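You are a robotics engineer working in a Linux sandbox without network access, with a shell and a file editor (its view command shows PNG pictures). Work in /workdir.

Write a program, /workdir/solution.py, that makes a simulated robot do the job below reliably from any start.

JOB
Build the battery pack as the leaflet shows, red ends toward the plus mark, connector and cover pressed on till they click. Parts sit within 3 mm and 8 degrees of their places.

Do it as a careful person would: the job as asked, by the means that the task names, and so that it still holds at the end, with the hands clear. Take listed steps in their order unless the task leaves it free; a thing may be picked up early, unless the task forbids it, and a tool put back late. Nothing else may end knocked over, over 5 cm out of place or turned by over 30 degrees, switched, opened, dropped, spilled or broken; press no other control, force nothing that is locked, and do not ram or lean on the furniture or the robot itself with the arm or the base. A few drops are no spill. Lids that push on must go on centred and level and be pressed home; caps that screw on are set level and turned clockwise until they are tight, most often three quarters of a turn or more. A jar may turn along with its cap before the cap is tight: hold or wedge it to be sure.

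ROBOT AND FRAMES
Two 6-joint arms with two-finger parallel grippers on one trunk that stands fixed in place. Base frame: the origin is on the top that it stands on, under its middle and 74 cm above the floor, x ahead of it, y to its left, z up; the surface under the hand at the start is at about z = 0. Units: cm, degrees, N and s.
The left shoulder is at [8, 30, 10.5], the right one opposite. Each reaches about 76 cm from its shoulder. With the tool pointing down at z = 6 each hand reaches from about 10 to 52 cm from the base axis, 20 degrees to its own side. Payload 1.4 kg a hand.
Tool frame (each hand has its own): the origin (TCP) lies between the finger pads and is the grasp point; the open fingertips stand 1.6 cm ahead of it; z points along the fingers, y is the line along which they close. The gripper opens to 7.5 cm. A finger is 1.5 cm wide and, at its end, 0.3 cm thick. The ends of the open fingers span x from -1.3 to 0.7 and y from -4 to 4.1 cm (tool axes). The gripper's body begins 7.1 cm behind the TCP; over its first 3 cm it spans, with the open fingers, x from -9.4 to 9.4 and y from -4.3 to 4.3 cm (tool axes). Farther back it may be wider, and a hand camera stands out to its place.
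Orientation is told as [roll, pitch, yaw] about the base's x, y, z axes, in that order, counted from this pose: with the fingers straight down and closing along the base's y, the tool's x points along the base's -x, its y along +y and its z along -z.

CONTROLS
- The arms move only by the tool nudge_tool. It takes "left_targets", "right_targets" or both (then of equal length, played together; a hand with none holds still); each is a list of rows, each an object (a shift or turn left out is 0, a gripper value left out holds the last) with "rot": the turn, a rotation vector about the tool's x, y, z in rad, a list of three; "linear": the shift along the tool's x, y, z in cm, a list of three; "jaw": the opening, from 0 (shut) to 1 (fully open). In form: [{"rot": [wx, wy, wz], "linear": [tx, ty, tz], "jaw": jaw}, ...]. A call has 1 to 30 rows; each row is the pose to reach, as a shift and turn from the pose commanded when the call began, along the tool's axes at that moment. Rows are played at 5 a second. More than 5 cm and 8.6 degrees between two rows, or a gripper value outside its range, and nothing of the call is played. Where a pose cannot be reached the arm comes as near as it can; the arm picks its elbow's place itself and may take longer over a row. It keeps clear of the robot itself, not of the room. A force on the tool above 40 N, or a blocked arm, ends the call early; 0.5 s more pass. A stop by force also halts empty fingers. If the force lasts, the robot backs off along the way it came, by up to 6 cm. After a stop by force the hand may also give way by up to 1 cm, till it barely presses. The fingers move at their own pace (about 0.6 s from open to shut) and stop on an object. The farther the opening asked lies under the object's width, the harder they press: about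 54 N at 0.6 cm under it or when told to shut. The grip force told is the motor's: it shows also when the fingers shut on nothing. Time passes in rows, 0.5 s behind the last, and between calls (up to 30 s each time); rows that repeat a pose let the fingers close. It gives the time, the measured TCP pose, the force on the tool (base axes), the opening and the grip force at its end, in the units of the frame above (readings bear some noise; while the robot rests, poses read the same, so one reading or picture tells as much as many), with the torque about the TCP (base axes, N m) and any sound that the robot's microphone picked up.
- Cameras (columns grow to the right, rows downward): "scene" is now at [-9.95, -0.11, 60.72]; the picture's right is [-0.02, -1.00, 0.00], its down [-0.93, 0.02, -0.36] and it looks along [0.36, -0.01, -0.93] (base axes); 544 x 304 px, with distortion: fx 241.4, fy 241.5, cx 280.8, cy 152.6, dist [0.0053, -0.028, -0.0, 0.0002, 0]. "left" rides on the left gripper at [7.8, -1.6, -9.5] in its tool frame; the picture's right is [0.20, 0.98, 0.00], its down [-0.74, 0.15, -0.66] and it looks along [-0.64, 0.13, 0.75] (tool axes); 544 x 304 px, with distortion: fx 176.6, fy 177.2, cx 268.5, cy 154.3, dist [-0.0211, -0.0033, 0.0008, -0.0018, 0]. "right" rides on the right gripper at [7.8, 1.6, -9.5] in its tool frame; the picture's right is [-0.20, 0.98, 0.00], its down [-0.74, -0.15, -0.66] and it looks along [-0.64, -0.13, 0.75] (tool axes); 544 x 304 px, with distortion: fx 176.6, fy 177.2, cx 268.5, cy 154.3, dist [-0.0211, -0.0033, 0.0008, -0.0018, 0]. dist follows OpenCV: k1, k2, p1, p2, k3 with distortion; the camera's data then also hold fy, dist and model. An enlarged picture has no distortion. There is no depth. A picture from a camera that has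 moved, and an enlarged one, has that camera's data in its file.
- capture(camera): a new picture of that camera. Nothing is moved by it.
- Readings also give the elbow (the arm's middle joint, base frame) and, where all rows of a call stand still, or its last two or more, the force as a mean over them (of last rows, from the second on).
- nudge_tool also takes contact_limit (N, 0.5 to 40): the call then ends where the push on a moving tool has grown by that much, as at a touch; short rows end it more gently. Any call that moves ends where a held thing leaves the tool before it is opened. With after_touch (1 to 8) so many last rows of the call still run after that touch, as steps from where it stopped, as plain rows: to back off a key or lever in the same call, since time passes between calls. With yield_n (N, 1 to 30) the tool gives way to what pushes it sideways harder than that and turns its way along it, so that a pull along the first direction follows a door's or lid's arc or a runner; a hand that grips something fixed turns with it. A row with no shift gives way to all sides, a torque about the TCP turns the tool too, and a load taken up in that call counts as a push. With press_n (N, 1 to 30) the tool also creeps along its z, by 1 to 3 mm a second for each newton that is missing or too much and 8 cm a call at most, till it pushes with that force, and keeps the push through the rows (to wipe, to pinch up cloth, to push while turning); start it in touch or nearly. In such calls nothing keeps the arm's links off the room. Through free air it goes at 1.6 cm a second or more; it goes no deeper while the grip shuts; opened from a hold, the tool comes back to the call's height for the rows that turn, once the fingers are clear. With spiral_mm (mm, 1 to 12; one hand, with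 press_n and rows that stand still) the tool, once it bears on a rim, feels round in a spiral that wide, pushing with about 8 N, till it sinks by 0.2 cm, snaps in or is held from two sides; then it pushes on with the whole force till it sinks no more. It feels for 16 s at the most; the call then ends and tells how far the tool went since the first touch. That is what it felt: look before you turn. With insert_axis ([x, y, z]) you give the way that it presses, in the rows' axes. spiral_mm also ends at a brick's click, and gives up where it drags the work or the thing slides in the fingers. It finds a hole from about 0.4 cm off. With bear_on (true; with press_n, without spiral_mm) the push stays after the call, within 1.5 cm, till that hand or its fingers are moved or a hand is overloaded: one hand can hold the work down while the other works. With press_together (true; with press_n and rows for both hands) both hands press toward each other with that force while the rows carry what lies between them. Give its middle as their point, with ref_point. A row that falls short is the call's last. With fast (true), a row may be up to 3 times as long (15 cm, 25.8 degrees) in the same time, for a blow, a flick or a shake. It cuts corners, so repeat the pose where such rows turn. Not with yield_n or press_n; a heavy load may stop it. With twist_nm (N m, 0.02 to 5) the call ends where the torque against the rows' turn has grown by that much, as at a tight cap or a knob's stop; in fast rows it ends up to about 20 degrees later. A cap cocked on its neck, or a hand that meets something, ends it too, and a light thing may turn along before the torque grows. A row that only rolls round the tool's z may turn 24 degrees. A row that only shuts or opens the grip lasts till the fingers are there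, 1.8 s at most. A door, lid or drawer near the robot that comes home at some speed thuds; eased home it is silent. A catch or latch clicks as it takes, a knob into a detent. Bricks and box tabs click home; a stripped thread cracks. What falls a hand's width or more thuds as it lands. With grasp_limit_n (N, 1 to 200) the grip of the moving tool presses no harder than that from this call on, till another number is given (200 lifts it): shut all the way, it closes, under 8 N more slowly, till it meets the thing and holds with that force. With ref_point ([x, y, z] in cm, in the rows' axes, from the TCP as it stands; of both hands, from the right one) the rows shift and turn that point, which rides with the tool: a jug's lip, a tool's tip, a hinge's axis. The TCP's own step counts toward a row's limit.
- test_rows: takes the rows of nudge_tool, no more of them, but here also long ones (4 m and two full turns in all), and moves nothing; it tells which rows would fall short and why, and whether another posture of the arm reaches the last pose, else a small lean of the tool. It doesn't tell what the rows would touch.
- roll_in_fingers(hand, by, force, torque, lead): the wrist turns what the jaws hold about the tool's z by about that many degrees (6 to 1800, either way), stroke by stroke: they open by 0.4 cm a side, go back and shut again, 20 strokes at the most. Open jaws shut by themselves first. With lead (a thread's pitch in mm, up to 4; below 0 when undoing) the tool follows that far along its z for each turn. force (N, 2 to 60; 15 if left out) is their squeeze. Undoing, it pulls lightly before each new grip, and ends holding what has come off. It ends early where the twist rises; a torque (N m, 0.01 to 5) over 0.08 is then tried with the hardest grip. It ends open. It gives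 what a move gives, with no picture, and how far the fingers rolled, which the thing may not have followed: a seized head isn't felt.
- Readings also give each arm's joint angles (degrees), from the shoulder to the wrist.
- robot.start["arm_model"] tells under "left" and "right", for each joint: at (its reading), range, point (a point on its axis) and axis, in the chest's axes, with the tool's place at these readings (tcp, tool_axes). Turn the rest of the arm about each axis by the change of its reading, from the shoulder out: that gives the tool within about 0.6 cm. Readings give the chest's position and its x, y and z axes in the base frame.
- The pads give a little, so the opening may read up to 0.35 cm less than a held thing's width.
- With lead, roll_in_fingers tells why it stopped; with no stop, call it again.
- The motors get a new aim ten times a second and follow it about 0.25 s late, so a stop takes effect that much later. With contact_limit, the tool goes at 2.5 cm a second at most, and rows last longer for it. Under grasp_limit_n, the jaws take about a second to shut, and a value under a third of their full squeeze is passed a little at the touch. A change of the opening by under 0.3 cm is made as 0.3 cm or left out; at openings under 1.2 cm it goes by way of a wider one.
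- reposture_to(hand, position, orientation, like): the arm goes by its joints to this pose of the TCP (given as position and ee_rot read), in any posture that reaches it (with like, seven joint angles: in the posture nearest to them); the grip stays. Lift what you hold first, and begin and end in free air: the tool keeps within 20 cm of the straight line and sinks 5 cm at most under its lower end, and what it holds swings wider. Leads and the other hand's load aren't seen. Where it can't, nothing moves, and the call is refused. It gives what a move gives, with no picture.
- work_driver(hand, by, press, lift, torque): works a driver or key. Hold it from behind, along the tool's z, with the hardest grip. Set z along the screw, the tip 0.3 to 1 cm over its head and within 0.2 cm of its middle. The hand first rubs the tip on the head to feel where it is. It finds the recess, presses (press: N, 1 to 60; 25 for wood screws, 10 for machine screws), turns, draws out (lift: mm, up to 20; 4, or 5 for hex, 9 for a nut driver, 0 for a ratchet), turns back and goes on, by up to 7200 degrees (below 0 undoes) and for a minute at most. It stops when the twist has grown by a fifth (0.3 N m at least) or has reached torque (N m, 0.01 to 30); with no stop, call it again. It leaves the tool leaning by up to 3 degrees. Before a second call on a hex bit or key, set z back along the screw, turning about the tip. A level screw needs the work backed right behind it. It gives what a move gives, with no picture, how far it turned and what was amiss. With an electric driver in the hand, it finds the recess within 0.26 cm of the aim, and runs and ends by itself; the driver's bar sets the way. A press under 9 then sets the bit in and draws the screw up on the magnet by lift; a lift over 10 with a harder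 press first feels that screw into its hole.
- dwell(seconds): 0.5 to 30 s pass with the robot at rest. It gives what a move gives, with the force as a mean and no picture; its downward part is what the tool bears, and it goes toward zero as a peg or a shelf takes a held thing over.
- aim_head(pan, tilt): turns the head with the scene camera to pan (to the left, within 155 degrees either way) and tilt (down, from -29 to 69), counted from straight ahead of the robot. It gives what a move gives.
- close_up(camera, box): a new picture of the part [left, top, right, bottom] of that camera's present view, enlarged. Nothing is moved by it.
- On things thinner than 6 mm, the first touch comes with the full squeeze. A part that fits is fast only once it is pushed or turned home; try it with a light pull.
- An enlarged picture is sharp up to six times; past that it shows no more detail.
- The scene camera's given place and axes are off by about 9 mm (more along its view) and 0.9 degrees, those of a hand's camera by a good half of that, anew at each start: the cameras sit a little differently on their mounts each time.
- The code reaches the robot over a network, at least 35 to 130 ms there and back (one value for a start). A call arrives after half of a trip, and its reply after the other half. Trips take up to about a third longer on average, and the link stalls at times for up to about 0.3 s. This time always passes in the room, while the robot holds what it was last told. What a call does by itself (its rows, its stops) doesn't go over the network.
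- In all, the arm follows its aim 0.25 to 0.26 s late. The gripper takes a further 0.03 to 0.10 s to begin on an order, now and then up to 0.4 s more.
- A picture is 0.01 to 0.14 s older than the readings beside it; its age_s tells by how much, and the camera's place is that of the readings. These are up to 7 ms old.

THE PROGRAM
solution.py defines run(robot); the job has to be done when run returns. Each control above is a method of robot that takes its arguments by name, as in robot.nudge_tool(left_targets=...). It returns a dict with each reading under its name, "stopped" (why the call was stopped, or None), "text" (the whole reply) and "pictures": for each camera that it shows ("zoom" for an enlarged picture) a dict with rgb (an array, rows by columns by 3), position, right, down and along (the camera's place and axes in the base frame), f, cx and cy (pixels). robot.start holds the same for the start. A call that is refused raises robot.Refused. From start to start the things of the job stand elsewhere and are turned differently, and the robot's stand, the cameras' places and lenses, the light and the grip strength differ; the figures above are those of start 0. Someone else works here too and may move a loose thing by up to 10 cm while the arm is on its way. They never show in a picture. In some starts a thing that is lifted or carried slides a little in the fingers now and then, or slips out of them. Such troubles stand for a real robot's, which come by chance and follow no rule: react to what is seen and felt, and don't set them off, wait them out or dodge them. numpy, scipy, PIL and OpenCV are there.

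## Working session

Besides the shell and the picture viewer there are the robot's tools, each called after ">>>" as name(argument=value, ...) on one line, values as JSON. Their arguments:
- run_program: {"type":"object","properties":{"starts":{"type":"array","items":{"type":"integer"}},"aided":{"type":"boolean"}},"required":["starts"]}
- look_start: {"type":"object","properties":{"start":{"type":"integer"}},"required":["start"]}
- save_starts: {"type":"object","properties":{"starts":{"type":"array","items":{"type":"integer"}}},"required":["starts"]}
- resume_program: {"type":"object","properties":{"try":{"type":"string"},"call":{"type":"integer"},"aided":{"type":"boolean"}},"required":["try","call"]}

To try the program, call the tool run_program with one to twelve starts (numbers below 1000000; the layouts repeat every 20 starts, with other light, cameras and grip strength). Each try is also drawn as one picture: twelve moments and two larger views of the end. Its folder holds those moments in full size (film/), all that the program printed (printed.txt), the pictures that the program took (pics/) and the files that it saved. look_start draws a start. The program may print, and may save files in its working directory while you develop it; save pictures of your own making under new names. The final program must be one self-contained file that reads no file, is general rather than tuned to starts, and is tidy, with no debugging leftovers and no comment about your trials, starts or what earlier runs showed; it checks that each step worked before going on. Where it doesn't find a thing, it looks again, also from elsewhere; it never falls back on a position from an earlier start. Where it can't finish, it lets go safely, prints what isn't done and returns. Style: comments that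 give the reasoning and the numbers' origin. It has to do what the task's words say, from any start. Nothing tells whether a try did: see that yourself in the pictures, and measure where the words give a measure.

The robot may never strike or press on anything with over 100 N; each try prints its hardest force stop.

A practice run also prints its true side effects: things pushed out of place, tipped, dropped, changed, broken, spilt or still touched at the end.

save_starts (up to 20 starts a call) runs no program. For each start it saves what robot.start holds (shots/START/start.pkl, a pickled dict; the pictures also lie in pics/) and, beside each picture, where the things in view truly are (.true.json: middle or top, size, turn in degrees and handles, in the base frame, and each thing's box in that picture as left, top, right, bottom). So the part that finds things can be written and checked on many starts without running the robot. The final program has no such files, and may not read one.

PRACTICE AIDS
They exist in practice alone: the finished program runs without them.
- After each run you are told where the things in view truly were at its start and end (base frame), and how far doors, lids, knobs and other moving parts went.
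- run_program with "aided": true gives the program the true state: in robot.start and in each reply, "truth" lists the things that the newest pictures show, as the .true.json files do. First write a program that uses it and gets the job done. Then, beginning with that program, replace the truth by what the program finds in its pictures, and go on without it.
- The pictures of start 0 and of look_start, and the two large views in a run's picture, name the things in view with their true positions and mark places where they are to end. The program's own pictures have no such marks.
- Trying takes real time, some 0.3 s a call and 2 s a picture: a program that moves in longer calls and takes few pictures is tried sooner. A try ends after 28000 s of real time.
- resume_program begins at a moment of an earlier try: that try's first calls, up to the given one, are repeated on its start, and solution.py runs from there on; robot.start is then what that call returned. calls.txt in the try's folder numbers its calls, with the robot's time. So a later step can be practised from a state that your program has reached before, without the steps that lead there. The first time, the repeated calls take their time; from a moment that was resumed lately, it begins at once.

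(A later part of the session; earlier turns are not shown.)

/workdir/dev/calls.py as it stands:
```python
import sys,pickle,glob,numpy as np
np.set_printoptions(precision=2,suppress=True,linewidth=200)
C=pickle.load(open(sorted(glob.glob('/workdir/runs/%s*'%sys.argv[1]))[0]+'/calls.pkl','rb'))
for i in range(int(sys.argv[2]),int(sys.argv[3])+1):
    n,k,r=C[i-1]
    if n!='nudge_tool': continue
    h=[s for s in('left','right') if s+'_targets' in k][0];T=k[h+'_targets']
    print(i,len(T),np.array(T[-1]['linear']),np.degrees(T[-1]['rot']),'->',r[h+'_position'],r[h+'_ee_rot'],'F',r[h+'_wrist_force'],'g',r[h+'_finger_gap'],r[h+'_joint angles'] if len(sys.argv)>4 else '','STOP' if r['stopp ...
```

>>> run_program(starts=[1000,1020,1019,1012,1011,1001,1002,1003,1008,1015,1016,1014], aided=true)

```text
start 1000: the program ran to its end; ended at 965 s after 578 calls; force stops 0; side effects: none; picture: runs/050_start1000/film.png
truly, at the start (base frame, cm): battery cell middle [15.9, 22.5, 1.5], turned 90.0 degrees; battery cell middle [15.9, 17.9, 1.5], turned 90.0 degrees; battery cell middle [15.9, 13.3, 1.5], turned 90.0 degrees; battery cell middle [15.9, 8.7, 1.5], turned 90.0 degrees; battery cell middle [15.9, 4.1, 1.5], turned 90.0 degrees; battery cell middle [15.4, -2.8, 1.4], turned 92.0 degrees; blue contact plate middle [15.9, -16.9, 1.4], turned -90.0 degrees; white contact plate middle [15.9, -6.5, 1.4], turned -90.0 degrees; white contact plate middle [15.9, -22.1, 1.4], turned -90.0 degrees; red contact plate middle [15.9, -11.7, 1.4], turned -90.0 degrees; protection board middle [0.6, -16.3, 0.9], turned 78.0 degrees; battery connector middle [36.0, -4.7, 0.8], turned -18.0 degrees; battery cover middle [38.2, 11.1, 0.6], turned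 -87.0 degrees; lid hinge middle [28.9, 36.0, 1.4], turned 0.0 degrees; lid hinge middle [28.9, 41.0, 1.4], turned 0.0 degrees; flat battery middle [37.4, 46.0, 1.3], turned -90.0 degrees
truly, at the end (base frame, cm): battery connector middle [28.3, -12.3, 2.0], turned -91.0 degrees; battery cover middle [28.3, 0.0, 2.8], turned -90.0 degrees; processor middle [21.4, 51.8, 1.0], turned 0.0 degrees; radio card middle [21.4, 45.0, 1.0], turned -90.0 degrees; speaker middle [28.9, 52.5, 1.4], turned -90.0 degrees; memory stick middle [14.6, 39.8, 1.0], turned -90.0 degrees; speaker middle [28.9, 47.3, 1.4], turned -90.0 degrees; port board middle [21.4, 38.5, 1.3], turned -90.0 degrees; lid hinge middle [28.9, 41.0, 1.4], turned 0.0 degrees; coin cell middle [21.4, 33.0, 1.0], turned -90.0 degrees; lid hinge middle [28.9, 36.0, 1.4], turned 0.0 degrees; flat battery middle [37.4, 46.0, 1.3], turned -90.0 degrees; leaflet middle [54.3, 74.0, 13.3], turned -90.0 degrees
Trouble: the arm was stopped on its way.
Trouble: the hand was stopped on its way down.
Trouble: the arm was stopped on its way.
The pack is built.

start 1020: the program ran to its end; ended at 992 s after 683 calls; force stops 0; side effects: none; picture: runs/050_start1020/film.png
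truly, at the start (base frame, cm): battery cell middle [15.9, 22.5, 1.5], turned 90.0 degrees; battery cell middle [15.9, 17.9, 1.5], turned 90.0 degrees; battery cell middle [15.9, 13.3, 1.5], turned 90.0 degrees; battery cell middle [15.9, 8.7, 1.5], turned 90.0 degrees; battery cell middle [15.9, 4.1, 1.5], turned 90.0 degrees; battery cell middle [15.4, -2.8, 1.4], turned 92.0 degrees; blue contact plate middle [15.9, -16.9, 1.4], turned -90.0 degrees; white contact plate middle [15.9, -6.5, 1.4], turned -90.0 degrees; white contact plate middle [15.9, -22.1, 1.4], turned -90.0 degrees; red contact plate middle [15.9, -11.7, 1.4], turned -90.0 degrees; protection board middle [0.6, -16.3, 0.9], turned 78.0 degrees; battery connector middle [36.0, -4.7, 0.8], turned -18.0 degrees; battery cover middle [38.2, 11.1, 0.6], turned -87.0 degrees; lid hinge middle [28.9, 36.0, 1.4], turned 0.0 degrees; lid hinge middle [28.9, 41.0, 1.4], turned 0.0 degrees; flat battery middle [37.4, 46.0, 1.3], turned -90.0 degrees
truly, at the end (base frame, cm): battery connector middle [28.3, -12.3, 2.0], turned -90.0 degrees; battery cover middle [28.3, 0.0, 2.8], turned -90.0 degrees; processor middle [21.4, 51.8, 1.0], turned 0.0 degrees; radio card middle [21.4, 45.0, 1.0], turned -90.0 degrees; speaker middle [28.9, 52.5, 1.4], turned -90.0 degrees; memory stick middle [14.6, 39.8, 1.0], turned -90.0 degrees; speaker middle [28.9, 47.3, 1.4], turned -90.0 degrees; port board middle [21.4, 38.5, 1.3], turned -90.0 degrees; lid hinge middle [28.9, 41.0, 1.4], turned 0.0 degrees; coin cell middle [21.4, 33.0, 1.0], turned -90.0 degrees; lid hinge middle [28.9, 36.0, 1.4], turned 0.0 degrees; flat battery middle [37.4, 46.0, 1.3], turned -90.0 degrees; leaflet middle [54.3, 74.0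, 13.3], turned -90.0 degrees
Trouble: something holds the hand off its place.
Trouble: something holds the hand off its place.
Trouble: the arm was stopped on its way.
Trouble: the white plate keeps turning up elsewhere.
Trouble: the white plate isn't where it was.
Trouble: the cover has slipped out of the fingers.
The pack is built.

start 1019: the program ran to its end; ended at 712 s after 493 calls; force stops 0; side effects: none; picture: runs/050_start1019/film.png
truly, at the start (base frame, cm): battery cell middle [20.9, 17.5, 1.5], turned 90.0 degrees; battery cell middle [20.9, 12.9, 1.5], turned 90.0 degrees; battery cell middle [20.9, 8.3, 1.5], turned 90.0 degrees; battery cell middle [20.9, 3.7, 1.5], turned 90.0 degrees; battery cell middle [20.9, -0.9, 1.5], turned 90.0 degrees; battery cell middle [20.9, -5.5, 1.5], turned 90.0 degrees; blue contact plate middle [20.9, -21.9, 1.4], turned -90.0 degrees; white contact plate middle [20.9, -11.5, 1.4], turned -90.0 degrees; white contact plate middle [20.9, -27.1, 1.4], turned -90.0 degrees; red contact plate middle [20.9, -16.7, 1.4], turned -90.0 degrees; protection board middle [1.8, -13.0, 0.9], turned -32.0 degrees; battery connector middle [38.5, -33.7, 0.8], turned 22.0 degrees; battery cover middle [43.4, 17.9, 0.7], turned -94.0 degrees; lid hinge middle [33.9, 31.0, 1.4], turned 0.0 degrees; lid hinge middle [33.9, 36.0, 1.4], turned 0.0 degrees; flat battery middle [42.4, 41.0, 1.3], turned -90.0 degrees
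truly, at the end (base frame, cm): battery connector middle [33.3, -17.3, 2.0], turned 90.0 degrees; battery cover middle [33.3, -5.0, 2.8], turned -90.0 degrees; memory stick middle [19.6, 45.0, 1.0], turned -90.0 degrees; processor middle [26.4, 46.8, 1.0], turned 0.0 degrees; radio card middle [26.4, 40.0, 1.0], turned -90.0 degrees; memory stick middle [19.6, 34.8, 1.0], turned -90.0 degrees; speaker middle [33.9, 47.5, 1.4], turned -90.0 degrees; speaker middle [33.9, 42.3, 1.4], turned -90.0 degrees; port board middle [26.4, 33.5, 1.3], turned -90.0 degrees; lid hinge middle [33.9, 36.0, 1.4], turned 0.0 degrees; coin cell middle [26.4, 28.0, 1.0], turned -90.0 degrees; lid hinge middle [33.9, 31.0, 1.4], turned 0.0 degrees; flat battery middle [42.4, 41.0, 1.3], turned -90.0 degrees
Trouble: the hand was stopped on its way down.
The pack is built.

start 1012: the program ran to its end; ended at 667 s after 456 calls; force stops 0; side effects: none; picture: runs/050_start1012/film.png
truly, at the start (base frame, cm): battery cell middle [20.9, 22.5, 1.5], turned 90.0 degrees; battery cell middle [20.9, 17.9, 1.5], turned 90.0 degrees; battery cell middle [20.9, 13.3, 1.5], turned 90.0 degrees; battery cell middle [20.8, 8.7, 1.5], turned 90.0 degrees; battery cell middle [20.9, 4.1, 1.5], turned 90.0 degrees; battery cell middle [20.9, -0.5, 1.5], turned 90.0 degrees; blue contact plate middle [20.9, -16.9, 1.4], turned -90.0 degrees; white contact plate middle [20.9, -6.5, 1.4], turned -90.0 degrees; white contact plate middle [20.9, -22.1, 1.4], turned -90.0 degrees; red contact plate middle [20.9, -11.7, 1.4], turned -90.0 degrees; protection board middle [33.4, -23.6, 0.9], turned 29.0 degrees; battery connector middle [8.2, 2.0, 0.8], turned 35.0 degrees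; battery cover middle [43.9, 9.0, 0.6], turned -90.0 degrees; lid hinge middle [33.9, 36.0, 1.4], turned 0.0 degrees; lid hinge middle [33.9, 41.0, 1.4], turned 0.0 degrees; coin cell middle [26.4, 33.0, 1.0], turned -90.0 degrees
truly, at the end (base frame, cm): battery connector middle [33.3, -12.3, 2.0], turned -90.0 degrees; battery cover middle [33.3, 0.0, 2.8], turned -90.0 degrees; memory stick middle [19.6, 50.0, 1.0], turned -90.0 degrees; processor middle [26.4, 51.8, 1.0], turned 0.0 degrees; memory stick middle [19.6, 39.8, 1.0], turned -90.0 degrees; radio card middle [26.4, 45.0, 1.0], turned -90.0 degrees; port board middle [26.4, 38.5, 1.3], turned -90.0 degrees; speaker middle [33.9, 52.5, 1.4], turned -90.0 degrees; speaker middle [33.9, 47.3, 1.4], turned -90.0 degrees; lid hinge middle [33.9, 41.0, 1.4], turned 0.0 degrees; coin cell middle [26.4, 33.0, 1.0], turned -90.0 degrees; lid hinge middle [33.9, 36.0, 1.4], turned 0.0 degrees; flat battery middle [42.4, 46.0, 1.3], turned -90.0 degrees
The pack is built.

start 1011: the program ran to its end; ended at 658 s after 467 calls; force stops 0; side effects: none; picture: runs/050_start1011/film.png
truly, at the start (base frame, cm): battery cell middle [20.9, 22.5, 1.5], turned 90.0 degrees; battery cell middle [20.9, 17.9, 1.5], turned 90.0 degrees; battery cell middle [20.9, 13.3, 1.5], turned 90.0 degrees; battery cell middle [20.9, 8.7, 1.5], turned 90.0 degrees; battery cell middle [20.9, 4.1, 1.5], turned 90.0 degrees; battery cell middle [20.9, -0.5, 1.5], turned 90.0 degrees; blue contact plate middle [20.9, -16.9, 1.4], turned -90.0 degrees; white contact plate middle [20.9, -6.5, 1.4], turned -90.0 degrees; white contact plate middle [20.9, -22.1, 1.4], turned -90.0 degrees; red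 contact plate middle [20.9, -11.7, 1.4], turned -90.0 degrees; protection board middle [36.1, -25.2, 0.9], turned -128.0 degrees; battery connector middle [27.6, -33.5, 0.8], turned -140.0 degrees; battery cover middle [42.9, 9.9, 0.6], turned -93.0 degrees; lid hinge middle [33.9, 36.0, 1.4], turned 0.0 degrees; lid hinge middle [33.9, 41.0, 1.4], turned 0.0 degrees; coin cell middle [26.4, 33.0, 1.0], turned -90.0 degrees
truly, at the end (base frame, cm): battery connector middle [33.3, -12.3, 2.0], turned -90.0 degrees; battery cover middle [33.3, 0.0, 2.8], turned -90.0 degrees; memory stick middle [19.6, 50.0, 1.0], turned -90.0 degrees; processor middle [26.4, 51.8, 1.0], turned 0.0 degrees; radio card middle [26.4, 45.0, 1.0], turned -90.0 degrees; memory stick middle [19.6, 39.8, 1.0], turned -90.0 degrees; port board middle [26.4, 38.5, 1.3], turned -90.0 degrees; speaker middle [33.9, 52.5, 1.4], turned -90.0 degrees; speaker middle [33.9, 47.3, 1.4], turned -90.0 degrees; lid hinge middle [33.9, 41.0, 1.4], turned 0.0 degrees; coin cell middle [26.4, 33.0, 1.0], turned -90.0 degrees; lid hinge middle [33.9, 36.0, 1.4], turned 0.0 degrees; flat battery middle [42.4, 46.0, 1.3], turned -90.0 degrees
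The pack is built.

start 1001: the program ran to its end; ended at 714 s after 502 calls; force stops 0; side effects: none; picture: runs/050_start1001/film.png
truly, at the start (base frame, cm): battery cell middle [25.9, 22.5, 1.5], turned 90.0 degrees; battery cell middle [25.9, 17.9, 1.5], turned 90.0 degrees; battery cell middle [25.9, 13.3, 1.5], turned 90.0 degrees; battery cell middle [25.9, 8.7, 1.5], turned 90.0 degrees; battery cell middle [25.9, 4.1, 1.5], turned 90.0 degrees; battery cell middle [25.9, -0.5, 1.5], turned 90.0 degrees; blue contact plate middle [25.9, -16.9, 1.4], turned -90.0 degrees; white contact plate middle [25.9, -22.1, 1.4], turned -90.0 degrees; red contact plate middle [25.9, -11.7, 1.4], turned -90.0 degrees; protection board middle [43.1, -19.0, 0.9], turned -109.0 degrees; battery connector middle [43.5, 13.5, 0.8], turned -179.0 degrees; battery cover middle [50.0, 9.8, 0.6], turned -92.0 degrees; lid hinge middle [38.9, 36.0, 1.4], turned 0.0 degrees; coin cell middle [31.4, 33.0, 1.0], turned -90.0 degrees; lid hinge middle [38.9, 41.0, 1.4], turned 0.0 degrees; port board middle [31.4, 38.5, 1.3], turned -90.0 degrees
truly, at the end (base frame, cm): battery connector middle [38.3, -12.3, 2.0], turned 90.0 degrees; battery cover middle [38.3, 0.0, 2.8], turned -90.0 degrees; memory stick middle [24.6, 50.0, 1.0], turned -90.0 degrees; processor middle [31.4, 51.8, 1.0], turned 0.0 degrees; memory stick middle [24.6, 39.8, 1.0], turned -90.0 degrees; radio card middle [31.4, 45.0, 1.0], turned -90.0 degrees; port board middle [31.4, 38.5, 1.3], turned -90.0 degrees; speaker middle [38.9, 52.5, 1.4], turned -90.0 degrees; speaker middle [38.9, 47.3, 1.4], turned -90.0 degrees; coin cell middle [31.4, 33.0, 1.0], turned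 -90.0 degrees; lid hinge middle [38.9, 41.0, 1.4], turned 0.0 degrees; lid hinge middle [38.9, 36.0, 1.4], turned 0.0 degrees; flat battery middle [47.4, 46.0, 1.3], turned -90.0 degrees
The pack is built.

start 1002: the program ran to its end; ended at 735 s after 491 calls; force stops 0; side effects: none; picture: runs/050_start1002/film.png
truly, at the start (base frame, cm): battery cell middle [25.9, 27.5, 1.5], turned 90.0 degrees; battery cell middle [25.9, 22.9, 1.5], turned 90.0 degrees; battery cell middle [25.9, 18.3, 1.5], turned 90.0 degrees; battery cell middle [25.9, 13.7, 1.5], turned 90.0 degrees; battery cell middle [25.9, 9.1, 1.5], turned 90.0 degrees; battery cell middle [26.2, 2.2, 1.4], turned 90.0 degrees; blue contact plate middle [25.9, -11.9, 1.4], turned -90.0 degrees; white contact plate middle [25.9, -1.5, 1.4], turned -90.0 degrees; white contact plate middle [25.9, -17.1, 1.4], turned -90.0 degrees; red contact plate middle [25.9, -6.7, 1.4], turned -90.0 degrees; protection board middle [37.7, -15.1, 0.9], turned 0.0 degrees; battery connector middle [51.6, -5.5, 0.8], turned -139.0 degrees; battery cover middle [48.5, 14.1, 0.6], turned -82.0 degrees; lid hinge middle [38.9, 41.0, 1.4], turned 0.0 degrees; coin cell middle [31.4, 38.0, 1.0], turned -90.0 degrees; port board middle [31.4, 43.5, 1.3], turned -90.0 degrees
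truly, at the end (base frame, cm): battery connector middle [38.3, -7.3, 2.0], turned 90.0 degrees; battery cover middle [38.3, 5.0, 2.8], turned -90.0 degrees; memory stick middle [24.6, 55.0, 1.0], turned -90.0 degrees; memory stick middle [24.6, 44.8, 1.0], turned -90.0 degrees; radio card middle [31.4, 50.0, 1.0], turned -90.0 degrees; processor middle [31.4, 56.8, 1.0], turned 0.0 degrees; port board middle [31.4, 43.5, 1.3], turned -90.0 degrees; coin cell middle [31.4, 38.0, 1.0], turned -90.0 degrees; speaker middle [38.9, 52.3, 1.4], turned -90.0 degrees; speaker middle [38.9, 57.5, 1.4], turned -90.0 degrees; lid hinge middle [38.9, 46.0, 1.4], turned 0.0 degrees; lid hinge middle [38.9, 41.0, 1.4], turned 0.0 degrees; flat battery middle [47.4, 51.0, 1.3], turned -90.0 degrees
The pack is built.

start 1003: the program ran to its end; ended at 789 s after 546 calls; force stops 0; side effects: none; picture: runs/050_start1003/film.png
truly, at the start (base frame, cm): battery cell middle [25.9, 22.5, 1.5], turned 90.0 degrees; battery cell middle [25.9, 17.9, 1.5], turned 90.0 degrees; battery cell middle [25.9, 13.3, 1.5], turned 90.0 degrees; battery cell middle [25.9, 8.7, 1.5], turned 90.0 degrees; battery cell middle [25.9, 4.1, 1.5], turned 90.0 degrees; battery cell middle [25.9, -0.5, 1.5], turned 90.0 degrees; blue contact plate middle [25.9, -16.9, 1.4], turned -90.0 degrees; white contact plate middle [25.9, -6.5, 1.4], turned -90.0 degrees; white contact plate middle [25.9, -22.1, 1.4], turned -90.0 degrees; red contact plate middle [25.9, -11.7, 1.4], turned -90.0 degrees; protection board middle [36.6, -27.7, 0.9], turned -44.0 degrees; battery connector middle [35.3, -18.3, 0.8], turned 131.0 degrees; battery cover middle [47.6, 3.3, 0.6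], turned -91.0 degrees; lid hinge middle [38.9, 36.0, 1.4], turned 0.0 degrees; coin cell middle [31.4, 33.0, 1.0], turned -90.0 degrees; lid hinge middle [38.9, 41.0, 1.4], turned 0.0 degrees
truly, at the end (base frame, cm): battery connector middle [38.3, -12.3, 2.0], turned 90.0 degrees; battery cover middle [38.3, 0.0, 2.8], turned -90.0 degrees; memory stick middle [24.6, 50.0, 1.0], turned -90.0 degrees; memory stick middle [24.6, 39.8, 1.0], turned -90.0 degrees; processor middle [31.4, 51.8, 1.0], turned 0.0 degrees; radio card middle [31.4, 45.0, 1.0], turned -90.0 degrees; port board middle [31.4, 38.5, 1.3], turned -90.0 degrees; speaker middle [38.9, 52.5, 1.4], turned -90.0 degrees; speaker middle [38.9, 47.3, 1.4], turned -90.0 degrees; coin cell middle [31.4, 33.0, 1.0], turned -90.0 degrees; lid hinge middle [38.9, 41.0, 1.4], turned 0.0 degrees; lid hinge middle [38.9, 36.0, 1.4], turned 0.0 degrees; flat battery middle [47.4, 46.0, 1.3], turned -90.0 degrees
Trouble: a pose is out of reach.
The pack is built.

start 1008: the program ran to its end; ended at 743 s after 517 calls; force stops 0; side effects: none; picture: runs/050_start1008/film.png
truly, at the start (base frame, cm): battery cell middle [25.9, 12.5, 1.5], turned 90.0 degrees; battery cell middle [25.9, 7.9, 1.5], turned 90.0 degrees; battery cell middle [25.9, 3.3, 1.5], turned 90.0 degrees; battery cell middle [25.9, -1.3, 1.5], turned 90.0 degrees; battery cell middle [25.9, -5.9, 1.5], turned 90.0 degrees; battery cell middle [25.9, -10.5, 1.5], turned 90.0 degrees; blue contact plate middle [25.9, -26.9, 1.4], turned -90.0 degrees; white contact plate middle [25.9, -16.5, 1.4], turned -90.0 degrees; white contact plate middle [25.9, -32.1, 1.4], turned -90.0 degrees; red contact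 plate middle [25.9, -21.7, 1.4], turned -90.0 degrees; protection board middle [31.6, -39.7, 0.9], turned 166.0 degrees; battery connector middle [51.6, -22.3, 0.8], turned -7.0 degrees; battery cover middle [48.0, -5.2, 0.6], turned 82.0 degrees; lid hinge middle [38.9, 31.0, 1.4], turned 0.0 degrees; lid hinge middle [38.9, 26.0, 1.4], turned 0.0 degrees; speaker middle [38.9, 37.3, 1.4], turned -90.0 degrees
truly, at the end (base frame, cm): battery connector middle [38.3, -22.3, 2.0], turned 89.0 degrees; battery cover middle [38.3, -10.0, 2.8], turned -90.0 degrees; memory stick middle [24.6, 40.0, 1.0], turned -90.0 degrees; processor middle [31.4, 41.8, 1.0], turned 0.0 degrees; radio card middle [31.4, 35.0, 1.0], turned -90.0 degrees; memory stick middle [24.6, 29.8, 1.0], turned -90.0 degrees; speaker middle [38.9, 42.5, 1.4], turned -90.0 degrees; speaker middle [38.9, 37.3, 1.4], turned -90.0 degrees; port board middle [31.4, 28.5, 1.3], turned -90.0 degrees; lid hinge middle [38.9, 31.0, 1.4], turned 0.0 degrees; coin cell middle [31.4, 23.0, 1.0], turned -90.0 degrees; lid hinge middle [38.9, 26.0, 1.4], turned 0.0 degrees; flat battery middle [47.4, 36.0, 1.3], turned -90.0 degrees
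The pack is built.

start 1015: the program ran to its end; ended at 658 s after 470 calls; force stops 0; side effects: none; picture: runs/050_start1015/film.png
truly, at the start (base frame, cm): battery cell middle [25.9, 22.5, 1.5], turned 90.0 degrees; battery cell middle [25.9, 17.9, 1.5], turned 90.0 degrees; battery cell middle [25.9, 13.3, 1.5], turned 90.0 degrees; battery cell middle [25.9, 8.7, 1.5], turned 90.0 degrees; battery cell middle [25.9, 4.1, 1.5], turned 90.0 degrees; battery cell middle [25.9, -0.5, 1.5], turned 90.0 degrees; blue contact plate middle [25.9, -16.9, 1.4], turned -90.0 degrees; white contact plate middle [25.9, -6.5, 1.4], turned -90.0 degrees; white contact plate middle [25.9, -22.1, 1.4], turned -90.0 degrees; red contact plate middle [25.9, -11.7, 1.4], turned -90.0 degrees; protection board middle [39.0, -22.3, 0.9], turned -16.0 degrees; battery connector middle [51.3, -27.4, 0.8], turned -12.0 degrees; battery cover middle [48.5, 10.5, 0.6], turned -96.0 degrees; lid hinge middle [38.9, 36.0, 1.4], turned 0.0 degrees; coin cell middle [31.4, 33.0, 1.0], turned -90.0 degrees; lid hinge middle [38.9, 41.0, 1.4], turned 0.0 degrees
truly, at the end (base frame, cm): battery connector middle [38.3, -12.3, 2.0], turned 90.0 degrees; battery cover middle [38.3, 0.0, 2.8], turned -90.0 degrees; memory stick middle [24.6, 50.0, 1.0], turned -90.0 degrees; memory stick middle [24.6, 39.8, 1.0], turned -90.0 degrees; processor middle [31.4, 51.8, 1.0], turned 0.0 degrees; radio card middle [31.4, 45.0, 1.0], turned -90.0 degrees; port board middle [31.4, 38.5, 1.3], turned -90.0 degrees; speaker middle [38.9, 52.5, 1.4], turned -90.0 degrees; speaker middle [38.9, 47.3, 1.4], turned -90.0 degrees; coin cell middle [31.4, 33.0, 1.0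], turned -90.0 degrees; lid hinge middle [38.9, 41.0, 1.4], turned 0.0 degrees; lid hinge middle [38.9, 36.0, 1.4], turned 0.0 degrees; flat battery middle [47.4, 46.0, 1.3], turned -90.0 degrees
The pack is built.

start 1016: the program ran to its end; ended at 745 s after 536 calls; force stops 0; side effects: none; picture: runs/050_start1016/film.png
truly, at the start (base frame, cm): battery cell middle [25.9, 22.5, 1.5], turned 90.0 degrees; battery cell middle [25.9, 17.9, 1.5], turned 90.0 degrees; battery cell middle [25.6, 13.3, 1.5], turned 90.0 degrees; battery cell middle [25.9, 8.7, 1.5], turned 90.0 degrees; battery cell middle [25.9, 4.1, 1.5], turned 90.0 degrees; battery cell middle [26.0, -0.5, 1.5], turned 90.0 degrees; blue contact plate middle [25.9, -16.9, 1.4], turned -90.0 degrees; white contact plate middle [25.9, -6.5, 1.4], turned -90.0 degrees; white contact plate middle [25.9, -22.1, 1.4], turned -90.0 degrees; red contact plate middle [25.9, -11.7, 1.4], turned -90.0 degrees; protection board middle [45.2, -14.7, 1.2], turned -115.0 degrees; battery connector middle [34.3, -18.3, 0.8], turned -54.0 degrees; battery cover middle [47.6, 10.7, 0.6], turned -90.0 degrees; lid hinge middle [38.9, 36.0, 1.4], turned 0.0 degrees; coin cell middle [31.4, 33.0, 1.0], turned -90.0 degrees; lid hinge middle [38.9, 41.0, 1.4], turned 0.0 degrees
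truly, at the end (base frame, cm): battery connector middle [38.3, -12.3, 2.0], turned -91.0 degrees; battery cover middle [38.3, 0.0, 2.8], turned -90.0 degrees; memory stick middle [24.6, 50.0, 1.0], turned -90.0 degrees; memory stick middle [24.6, 39.8, 1.0], turned -90.0 degrees; processor middle [31.4, 51.8, 1.0], turned 0.0 degrees; radio card middle [31.4, 45.0, 1.0], turned -90.0 degrees; port board middle [31.4, 38.5, 1.3], turned -90.0 degrees; speaker middle [38.9, 52.5, 1.4], turned -90.0 degrees; speaker middle [38.9, 47.3, 1.4], turned -90.0 degrees; coin cell middle [31.4, 33.0, 1.0], turned -90.0 degrees; lid hinge middle [38.9, 41.0, 1.4], turned 0.0 degrees; lid hinge middle [38.9, 36.0, 1.4], turned 0.0 degrees; flat battery middle [47.4, 46.0, 1.3], turned -90.0 degrees
Trouble: something holds the hand off its place.
Trouble: the arm was stopped on its way.
The pack is built.

start 1014: the program ran to its end; ended at 661 s after 476 calls; force stops 0; side effects: none; picture: runs/050_start1014/film.png
truly, at the start (base frame, cm): battery cell middle [20.9, 17.5, 1.5], turned 90.0 degrees; battery cell middle [20.9, 12.9, 1.5], turned 90.0 degrees; battery cell middle [20.9, 8.3, 1.5], turned 90.0 degrees; battery cell middle [20.9, 3.7, 1.5], turned 90.0 degrees; battery cell middle [20.9, -0.9, 1.5], turned 90.0 degrees; battery cell middle [20.9, -5.5, 1.5], turned 90.0 degrees; blue contact plate middle [20.9, -21.9, 1.4], turned -90.0 degrees; white contact plate middle [20.9, -11.5, 1.4], turned -90.0 degrees; white contact plate middle [20.9, -27.1, 1.4], turned -90.0 degrees; red contact plate middle [20.9, -16.7, 1.4], turned -90.0 degrees; protection board middle [23.0, -37.6, 0.9], turned 90.0 degrees; battery connector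 middle [33.6, -24.5, 0.8], turned 101.0 degrees; battery cover middle [41.2, 12.6, 0.6], turned -90.0 degrees; lid hinge middle [33.9, 31.0, 1.4], turned 0.0 degrees; lid hinge middle [33.9, 36.0, 1.4], turned 0.0 degrees; flat battery middle [42.4, 41.0, 1.3], turned -90.0 degrees
truly, at the end (base frame, cm): battery connector middle [33.3, -17.3, 2.0], turned 89.0 degrees; battery cover middle [33.3, -5.0, 2.8], turned -90.0 degrees; memory stick middle [19.6, 45.0, 1.0], turned -90.0 degrees; processor middle [26.4, 46.8, 1.0], turned 0.0 degrees; radio card middle [26.4, 40.0, 1.0], turned -90.0 degrees; memory stick middle [19.6, 34.8, 1.0], turned -90.0 degrees; speaker middle [33.9, 47.5, 1.4], turned -90.0 degrees; speaker middle [33.9, 42.3, 1.4], turned -90.0 degrees; port board middle [26.4, 33.5, 1.3], turned -90.0 degrees; lid hinge middle [33.9, 36.0, 1.4], turned 0.0 degrees; coin cell middle [26.4, 28.0, 1.0], turned -90.0 degrees; lid hinge middle [33.9, 31.0, 1.4], turned 0.0 degrees; flat battery middle [42.4, 41.0, 1.3], turned -90.0 degrees
The pack is built.
```

```bash
cd /workdir; for s in 1000 1020 1019 1003 1016; do echo == $s; grep -B3 -E "TROUBLE" runs/050_start$s/notes.txt | grep -v "fit[0-9]" | cut -c1-190; done
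```

```text
== 1000
[57] plan right board [-27.62 -16.27   0.9 ] grasp [ 1.88 -0.    1.8 ] [ 0.14 -0.   -0.99] seat [2.4 0.  2.1]
[57] pick right board t=134
[59]    ! nudge_tool right hand out of reach, approached as far as the arm can: row 6 (row 6: the arm would meet the robot's body; short by 1.2 cm and 2.0 degrees)
[60] TROUBLE the arm was stopped on its way
--
[78]    sighted [0.49, 0.49] [   0.08   -0.42    0.      0.02    0.02 -179.6 ]
[83]    last board q0.57 n202 [ 0.04 -0.51  0.   -0.16  0.03 -0.07]
[84]    ! nudge_tool left hand out of reach, approached as far as the arm can: row 8 (row 8: the arm would meet the robot's body; short by 0.5 cm and 0.0 degrees)
[85] TROUBLE the hand was stopped on its way down
--
[100] plan right board [-27.62 -16.27   0.9 ] grasp [ 1.88 -0.    1.8 ] [ 0.14 -0.   -0.99] seat [2.4 0.  2.1]
[100] pick right board t=269
[102]    ! nudge_tool right hand out of reach, approached as far as the arm can: row 17 (row 17: the arm would meet the robot's body; short by 1.6 cm and 2.0 degrees)
[103] TROUBLE the arm was stopped on its way
== 1020
[120]    identify white plate [(0.15, 17.9, -12.4), (0.54, 21.4, -10.4), (0.15, 20.3, -12.2), (0.07, 19.8, -8.9), (0.2, 19.9, -9.7), (0.22, 19.9, -9.2), (0.23, 17.9, -11.3), (0.43, 20.6, -10
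[120]    sighted [0.66, 0.82] [-0.78  0.54  0.   -0.01  0.03  0.24]
[128]    trimmed [ 0.52 -0.03 -0.52 -0.19 -1.36 -0.17]
[129] TROUBLE something holds the hand off its place
--
[152]    identify white plate [(0.52, 25.5, -10.2), (0.54, 26.3, -8.0), (0.27, 24.2, -12.9), (0.14, 27.1, -6.9), (0.09, 24.2, -15.1), (0.09, 24.4, -8.2), (0.05, 20.3, -12.8), (0.12, 25.0, -8
[152]    sighted [0.62, 0.96] [ 0.92  0.47  0.   -0.1  -0.03 -0.53]
[160]    trimmed [ 3.77 -0.   -3.09 -0.8  -6.47 -1.84]
[161] TROUBLE something holds the hand off its place
[164]    ! nudge_tool stopped in row 22 (right hand): the held thing left the tool; the commanded pose is now the measured one
[165] TROUBLE the arm was stopped on its way
--
[196]    identify white plate [(0.05, -1.9, 35.3), (0.06, -1.7, 36.3), (0.06, -2.1, 37.2), (0.06, -1.8, 38.9), (0.11, 0.2, 35.9), (0.11, -1.0, 35.9)]
[196]    sighted [0.33, 0.34] [-0.02 -0.7   0.   -0.02 -0.06  5.38]
[201]    identify white plate [(0.46, 19.8, 38.9), (0.56, 15.4, 36.0), (0.26, 12.5, 6.6), (0.48, 15.9, 35.7), (0.09, 16.6, 1.9), (0.18, 11.8, 7.9), (0.08, 14.8, 4.1), (0.22, 24.9, -5.5), (0.
[201] TROUBLE the white plate keeps turning up elsewhere
--
[224]    identify white plate []
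[224]    sighted [0.1] [ 0.97  0.19  0.   -0.01  0.    0.45]
[229]    identify white plate [(0.17, 17.4, 15.6), (0.09, -22.2, 11.1), (0.1, -16.8, 9.4), (0.1, -18.0, 9.2), (0.14, 15.7, 16.0), (0.12, -5.5, 39.6), (0.19, 2.7, 42.3), (0.16, 1.2, 40.9), (0
[229] TROUBLE the white plate isn't where it was
--
[601]    trimmed [-0.01  0.05 -0.66  0.46  0.34  0.03]
[602]    gap 0 -> 5.85 54.4
[603]    load q0.67 [-0.04  0.05 -0.   -0.01  0.   -1.52] 
[604] TROUBLE the cover has slipped out of the fingers
== 1019
[61]    sighted [0.79, 0.79] [  0.32   0.09   0.     0.11  -0.07 179.91]
[64]    last board q0.79 n215 [ 0.04 -0.06  0.   -0.02 -0.04 -0.19]
[65]    ! nudge_tool right hand out of reach, approached as far as the arm can: row 7 (row 7: the arm would meet the robot's body; short by 0.6 cm and 0.0 degrees)
[65] TROUBLE the hand was stopped on its way down
== 1003
[132] pick left blue plate t=245
[136]    identify blue plate [(0.41, -11.5, -17.2)]
[136]    sighted [0.6, 0.6] [ 0.76 -0.21 -0.5   0.    0.08 -0.1 ]
[136] TROUBLE a pose is out of reach
== 1016
[109]    load q0.46 [ 0.01  0.   -0.    0.   -0.   -0.01] 
[109]    miss [0.97 0.45 1.13]
[116]    trimmed [-0.77 -0.95 -0.48 -2.78  2.02  0.08]
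[117] TROUBLE something holds the hand off its place
[119]    ! nudge_tool right hand out of reach, approached as far as the arm can: row 2 (row 2: the arm can't take that pose from this posture; short by 0.9 cm and 0.0 degrees)
[120] set_down right t=206
[121]    ! nudge_tool right hand out of reach, approached as far as the arm can: row 1 (row 1: the arm can't take that pose from this posture; short by 0.9 cm and 2.0 degrees)
[122] TROUBLE the arm was stopped on its way
```

```bash
cd /workdir && awk -F'[][]' '$2>=50 && $2<=262' runs/050_start1020/notes.txt | grep -v "fit[0-9]" | grep -E "plan|survey|identify white|sighted|last|sound|trimmed|TROUBLE|!|comb|gap" | cut -c1-420; python3 dev/calls.py 050_start1020 117 129; python3 dev/calls.py 050_start1020 148 166
```

```text
[56] plan right board [-27.65 -16.35   0.9 ] grasp [-1.88  0.    1.8 ] [-0.14  0.   -0.99] seat [2.4 0.  2.1]
[59]    sighted [0.78, 0.8] [ 0.04  0.17  0.    0.22 -0.06 -0.47]
[62]    last board q0.66 n241 [ 0.02  0.02  0.   -0.   -0.    0.1 ]
[64]    sound 0.07
[67]    gap 0 -> 0.39 53.7
[83]    gap 1.25 -> 1.29 0.0
[86] plan right blue plate [-12.42 -16.91   1.4 ] grasp [-0.07  0.    1.88] [-0.14  0.   -0.99] seat [-0.36 10.65  2.1 ]
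[88]    sighted [0.79, 0.79] [-0.09 -0.02 -0.   -0.01  0.1   0.09]
[92]    last blue plate q0.61 n106 [ 0.06 -0.01 -0.    0.01 -0.16  0.07]
[94]    sound -0.07
[98]    gap 0 -> 0.28 54.1
[111]    gap 1.19 -> 1.18 0.0
[114] plan right white plate [ 20.8  -19.86   0.9 ] grasp [0.52 0.   1.8 ] [-0.14  0.   -0.99] seat [-0.36 -3.55  2.1 ]
[117]    identify white plate [(0.16, 22.0, -20.5), (0.44, 18.4, -21.7), (0.27, 20.9, -22.3), (0.4, 18.4, -17.0), (0.44, 18.5, -10.5), (0.1, 21.8, -18.8), (0.09, 18.5, -20.2), (0.07, 21.8, -19.5), (0.08, 19.5, -17.9)]
[117]    sighted [0.57, 0.57] [ -2.34   9.38   0.    -0.     0.03 100.65]
[117] plan right white plate [ 18.45 -10.47   0.9 ] grasp [0.07 0.   1.88] [ 0.14  0.   -0.99] seat [-0.36 -3.55  2.1 ]
[120]    identify white plate [(0.15, 17.9, -12.4), (0.54, 21.4, -10.4), (0.15, 20.3, -12.2), (0.07, 19.8, -8.9), (0.2, 19.9, -9.7), (0.22, 19.9, -9.2), (0.23, 17.9, -11.3), (0.43, 20.6, -10.0), (0.13, 20.6, -13.0)]
[120]    sighted [0.66, 0.82] [-0.78  0.54  0.   -0.01  0.03  0.24]
[128]    trimmed [ 0.52 -0.03 -0.52 -0.19 -1.36 -0.17]
[129] TROUBLE something holds the hand off its place
[143]    identify white plate [(0.56, -12.4, -6.5), (0.63, -12.4, -22.1), (0.59, 21.0, -30.2), (0.52, 23.1, -30.9), (0.43, 28.1, -32.5), (0.48, 21.0, -30.2), (0.25, 17.6, -27.3), (0.16, -6.5, 38.2), (0.07, 23.0, -28.8)]
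[143] survey base [-29.61  -0.96   0.  ] 3 2 [('cover', 10.0, 11.2), ('cell', -12.6, 13.1), ('cell', -12.7, 17.7), ('cell', -12.7, 22.3), ('cell', -12.6, 8.5), ('cell', -13.0, -2.9), ('cell', -12.5, 4.0), ('connector', 7.8, -4.7), ('white plate', -12.4, -22.1), ('white plate', 21.0, -30.2), ('red plate', -12.4, -11.7)]
[143] plan right white plate [ 20.96 -30.23   0.9 ] grasp [0.52 0.   1.8 ] [-0.14  0.   -0.99] seat [-0.36 -3.55  2.1 ]
[145]    identify white plate []
[145]    sighted [0.01] [-0.24 -0.47  0.   -0.01 -0.03 -0.05]
[150]    identify white plate [(0.03, 20.7, -16.8), (0.21, 25.2, -15.8), (0.34, 25.1, -11.2), (0.07, 39.6, -14.1), (0.26, 25.2, -17.5), (0.22, 42.9, -3.2), (0.26, 18.6, -21.6), (0.18, 37.6, -15.6)]
[150] plan right white plate [ 25.13 -11.19   0.9 ] grasp [ 0.15 -0.    1.95] [-0.28  0.   -0.96] seat [-0.36 -3.55  2.1 ]
[152]    identify white plate [(0.52, 25.5, -10.2), (0.54, 26.3, -8.0), (0.27, 24.2, -12.9), (0.14, 27.1, -6.9), (0.09, 24.2, -15.1), (0.09, 24.4, -8.2), (0.05, 20.3, -12.8), (0.12, 25.0, -8.1), (0.13, 25.3, -7.7)]
[152]    sighted [0.62, 0.96] [ 0.92  0.47  0.   -0.1  -0.03 -0.53]
[160]    trimmed [ 3.77 -0.   -3.09 -0.8  -6.47 -1.84]
[161] TROUBLE something holds the hand off its place
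[164]    ! nudge_tool stopped in row 22 (right hand): the held thing left the tool; the commanded pose is now the measured one
[165] TROUBLE the arm was stopped on its way
[179]    identify white plate [(0.45, 29.6, -12.1), (0.6, 19.5, -8.7), (0.52, 17.3, -11.7), (0.52, 16.5, -12.8), (0.46, 14.1, -15.9), (0.43, 24.4, -8.4), (0.45, 18.7, -10.0), (0.34, 29.8, -12.0), (0.45, -1.1, -35.3)]
[179] survey base [-29.61  -0.96   0.  ] 3 2 [('cover', 7.3, 9.7), ('cell', -12.6, 13.1), ('cell', -12.7, 17.7), ('cell', -12.7, 22.3), ('cell', -12.6, 8.5), ('cell', -13.0, -2.9), ('cell', -12.5, 4.0), ('connector', 7.8, -4.7), ('white plate', 19.5, -8.7), ('white plate', 17.3, -11.7), ('red plate', -12.4, -11.7)]
[179] plan right white plate [ 17.32 -11.7    0.9 ] grasp [-0.52  0.    1.8 ] [ 0.14 -0.   -0.99] seat [-0.36 -3.55  2.1 ]
[181]    identify white plate []
[181]    sighted [0.04] [ 0.    0.74 -0.   -0.03  0.02  2.23]
[186]    identify white plate [(0.15, 29.6, -3.0), (0.46, 11.7, 4.1), (0.25, 0.2, 32.4), (0.26, 0.2, 36.9), (0.13, 28.1, -4.0), (0.09, 28.7, -4.0), (0.3, -8.9, 29.7), (0.23, -8.6, 31.2)]
[186] plan right white plate [19.49 -8.68  0.9 ] grasp [0.52 0.   1.8 ] [-0.14  0.   -0.99] seat [-0.36  3.55  2.1 ]
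[188]    identify white plate []
[188]    sighted [0.21] [-0.6   0.4  -0.   -0.01  0.01  0.74]
[193]    identify white plate [(0.19, 11.2, 18.2), (0.18, 11.4, 22.1), (0.31, 0.7, 36.6), (0.2, 0.7, 32.2), (0.14, 32.1, -2.0), (0.13, 32.4, -1.0), (0.17, -7.1, 29.8), (0.15, 33.1, -1.9), (0.15, 2.0, 35.3)]
[193] plan left white plate [ 0.72 36.62  1.4 ] grasp [0.3  0.   1.78] [ 0.  0. -1.] seat [-0.36 -3.55  2.1 ]
[196]    identify white plate [(0.05, -1.9, 35.3), (0.06, -1.7, 36.3), (0.06, -2.1, 37.2), (0.06, -1.8, 38.9), (0.11, 0.2, 35.9), (0.11, -1.0, 35.9)]
[196]    sighted [0.33, 0.34] [-0.02 -0.7   0.   -0.02 -0.06  5.38]
[201]    identify white plate [(0.46, 19.8, 38.9), (0.56, 15.4, 36.0), (0.26, 12.5, 6.6), (0.48, 15.9, 35.7), (0.09, 16.6, 1.9), (0.18, 11.8, 7.9), (0.08, 14.8, 4.1), (0.22, 24.9, -5.5), (0.04, 15.3, 1.6)]
[201] TROUBLE the white plate keeps turning up elsewhere
[215]    identify white plate [(0.46, 19.8, 40.1), (0.66, 15.3, -2.6), (0.45, 30.7, -0.9), (0.3, 39.6, -3.0), (0.33, 31.5, -0.1), (0.25, 41.6, -1.3), (0.44, 30.7, -0.9), (0.36, 30.1, -1.6), (0.28, 20.2, -1.0)]
[215] survey base [-29.61  -0.96   0.  ] 3 2 [('cover', 7.3, 10.4), ('cell', -12.6, 13.1), ('cell', -12.7, 17.7), ('cell', -12.6, 8.5), ('cell', -12.7, 22.3), ('cell', -13.0, -2.9), ('cell', -12.5, 4.0), ('connector', 7.8, -4.7), ('white plate', 15.3, -2.6), ('white plate', 19.8, 40.1), ('red plate', -12.4, -11.7)]
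[215] plan left white plate [19.79 40.06  0.9 ] grasp [0.52 0.   1.8 ] [-0.14  0.   -0.99] seat [-0.36 -3.55  2.1 ]
[217]    identify white plate []
[217]    sighted [0.0] [-0.39  0.9   0.   -0.   -0.    0.17]
[222]    identify white plate [(0.35, 18.8, 32.3), (0.38, 17.3, 30.0), (0.13, 9.3, 43.4), (0.22, 8.3, 44.6), (0.05, 14.6, 28.7)]
[222] plan left white plate [17.34 29.98  0.9 ] grasp [-0.3   0.    1.78] [ 0.  0. -1.] seat [-0.36 -3.55  2.1 ]
[223]    ! nudge_tool the left forearm leant on something, up to 7 N
[224]    identify white plate []
[224]    sighted [0.1] [ 0.97  0.19  0.   -0.01  0.    0.45]
[229]    identify white plate [(0.17, 17.4, 15.6), (0.09, -22.2, 11.1), (0.1, -16.8, 9.4), (0.1, -18.0, 9.2), (0.14, 15.7, 16.0), (0.12, -5.5, 39.6), (0.19, 2.7, 42.3), (0.16, 1.2, 40.9), (0.15, 2.2, 41.3)]
[229] TROUBLE the white plate isn't where it was
[243]    identify white plate [(0.63, -12.4, -22.1), (0.57, -12.4, -6.5), (0.15, -6.5, 38.1), (0.1, -6.6, 38.4), (0.4, 20.9, -17.1), (0.09, -7.2, 38.7), (0.09, -6.9, 32.1), (0.06, 22.4, -16.5), (0.06, -8.4, 32.0)]
[243] survey base [-29.61  -0.96   0.  ] 3 2 [('cover', 8.5, 10.4), ('cell', -12.6, 13.1), ('cell', -12.7, 17.7), ('cell', -12.7, 22.3), ('cell', -12.6, 8.5), ('cell', -13.0, -2.9), ('cell', -12.5, 4.0), ('connector', 7.8, -4.7), ('white plate', -12.4, -22.1), ('white plate', -12.4, -6.5), ('red plate', -12.4, -11.7)]
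[243] plan left white plate [-12.42  -6.55   1.4 ] grasp [-0.3   0.    1.78] [ 0.  0. -1.] seat [-0.36 -3.55  2.1 ]
[246]    identify white plate [(0.59, -12.4, -6.5), (0.05, -11.1, -5.9)]
[246]    sighted [0.63, 0.63] [ -0.01   0.03   0.    -0.08  -0.01 179.28]
[251]    last white plate q0.54 n91 [ 0.04 -0.02 -0.   -0.01 -0.13 -1.39]
[253]    sound 0.15
[258]    gap 0 -> 0.28 53.7
118 30 [ 2.44  3.28 -2.41] [ 1.18 11.92 79.55] -> [46.67, -12.34, 10.35] [-0.7, 5.2, -90.4] F [0.7, -0.9, 1.7] g 7.14  
119 4 [1.17 3.12 2.2 ] [-0.15  1.63 -0.07] -> [46.86, -12.02, 10.34] [-5.7, 5.7, -90.7] F [-10.4, -3.8, 9.8] g 7.11  
121 8 [ 0.51 -4.75  0.01] [ 0.11 -0.   -0.23] -> [46.35, -10.19, 7.47] [0.4, 7.5, -90.5] F [3.2, 1.2, -0.3] g 2.63  
122 6 [-0.46 -0.02  3.47] [-0.  0. -0.] -> [45.99, -10.07, 5.28] [0.4, 8.2, -90.5] F [0.4, 0.3, 3.9] g 2.63  
123 2 [-0.08  0.17  0.6 ] [-0.25 -0.4  -0.08] -> [45.73, -10.03, 4.76] [0.1, 8.1, -90.3] F [-1.6, -0.8, 4.5] g 2.6  
124 2 [-0.03  0.36  0.  ] [-0.36 -0.19  0.08] -> [45.69, -10.01, 4.63] [-0.5, 7.9, -90.1] F [-0.6, -1.8, 4.8] g 2.6  
125 2 [-0.04  0.07 -0.  ] [-0.04 -0.01  0.32] -> [45.77, -10.21, 4.61] [-0.6, 7.8, -90.3] F [-4.6, -1.8, 2.4] g 2.6  
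126 2 [ 0.09 -0.    0.01] [-0.02 -0.    0.19] -> [45.71, -10.03, 4.57] [-0.6, 7.8, -90.4] F [-2.1, -0.5, 4.0] g 2.6  
127 2 [-0.03  0.   -0.  ] [-0.   -0.    0.01] -> [45.71, -10.03, 4.57] [-0.6, 7.8, -90.4] F [-2.3, -0.6, 4.9] g 2.6  
128 2 [-0.03  0.   -0.  ] [-0. -0.  0.] -> [45.72, -10.05, 4.56] [-0.6, 7.8, -90.4] F [-2.3, -1.7, 4.6] g 2.6  
151 19 [ 5.32 13.68 -0.84] [-5.21 20.67 71.89] -> [49.71, -11.8, 7.27] [0.6, 15.4, -89.4] F [1.8, 0.2, 0.9] g 7.2  
153 9 [0.47 4.84 0.18] [-0.24 -0.09  0.49] -> [51.01, -11.16, 7.62] [-7.6, 15.8, -91.4] F [-30.5, -7.9, 0.2] g 3.28  
154 6 [-0.95 -0.    3.48] [-0. -0. -0.] -> [50.73, -11.16, 7.12] [-6.4, 16.4, -90.0] F [-6.4, -3.5, 12.1] g 3.28  
155 3 [-0.1   0.59  0.6 ] [-0.74 -0.61  0.41] -> [50.78, -11.09, 7.03] [-5.9, 16.3, -90.0] F [-12.9, -4.4, 11.1] g 3.28  
156 2 [ 0.01 -0.    0.  ] [-0. -0. -0.] -> [50.78, -11.07, 7.05] [-5.9, 16.3, -90.0] F [-11.1, -3.2, 11.8] g 3.28  
157 2 [-0.  0. -0.] [-0. -0. -0.] -> [50.78, -11.07, 7.05] [-5.9, 16.3, -90.0] F [-10.6, -3.0, 11.1] g 3.28  
158 2 [-0.  0. -0.] [-0. -0. -0.] -> [50.78, -11.07, 7.04] [-5.9, 16.3, -90.0] F [-10.1, -2.3, 12.1] g 3.28  
159 2 [-0.  0. -0.] [-0. -0. -0.] -> [50.78, -11.07, 7.04] [-5.9, 16.3, -90.0] F [-10.9, -3.2, 10.6] g 3.28  
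160 2 [-0.  0. -0.] [-0. -0. -0.] -> [50.78, -11.07, 7.04] [-5.9, 16.3, -90.0] F [-10.4, -4.0, 11.6] g 3.28  
162 1 [0. 0. 0.] [-0.  0.  0.] -> [16.25, 52.03, 11.86] [0.1, -0.2, 64.8] F [0.5, 1.1, -0.6] g 0.0  
163 1 [-0.  0.  0.] [ 0. -0.  0.] -> [50.36, -11.06, 7.24] [-6.8, 16.4, -90.3] F [-0.5, 0.0, 0.7] g 3.28  
164 30 [-37.69 -36.1  -12.55] [ -2.23 -17.39 -23.97] -> [30.55, -48.73, 12.06] [3.9, 2.8, -71.7] F [-1.1, -0.7, -0.9] g 2.58  STOP
166 1 [0. 0. 0.] [-0.  0.  0.] -> [16.26, 52.04, 11.86] [0.1, -0.2, 64.8] F [-0.3, -1.0, 0.5] g 0.0  
```

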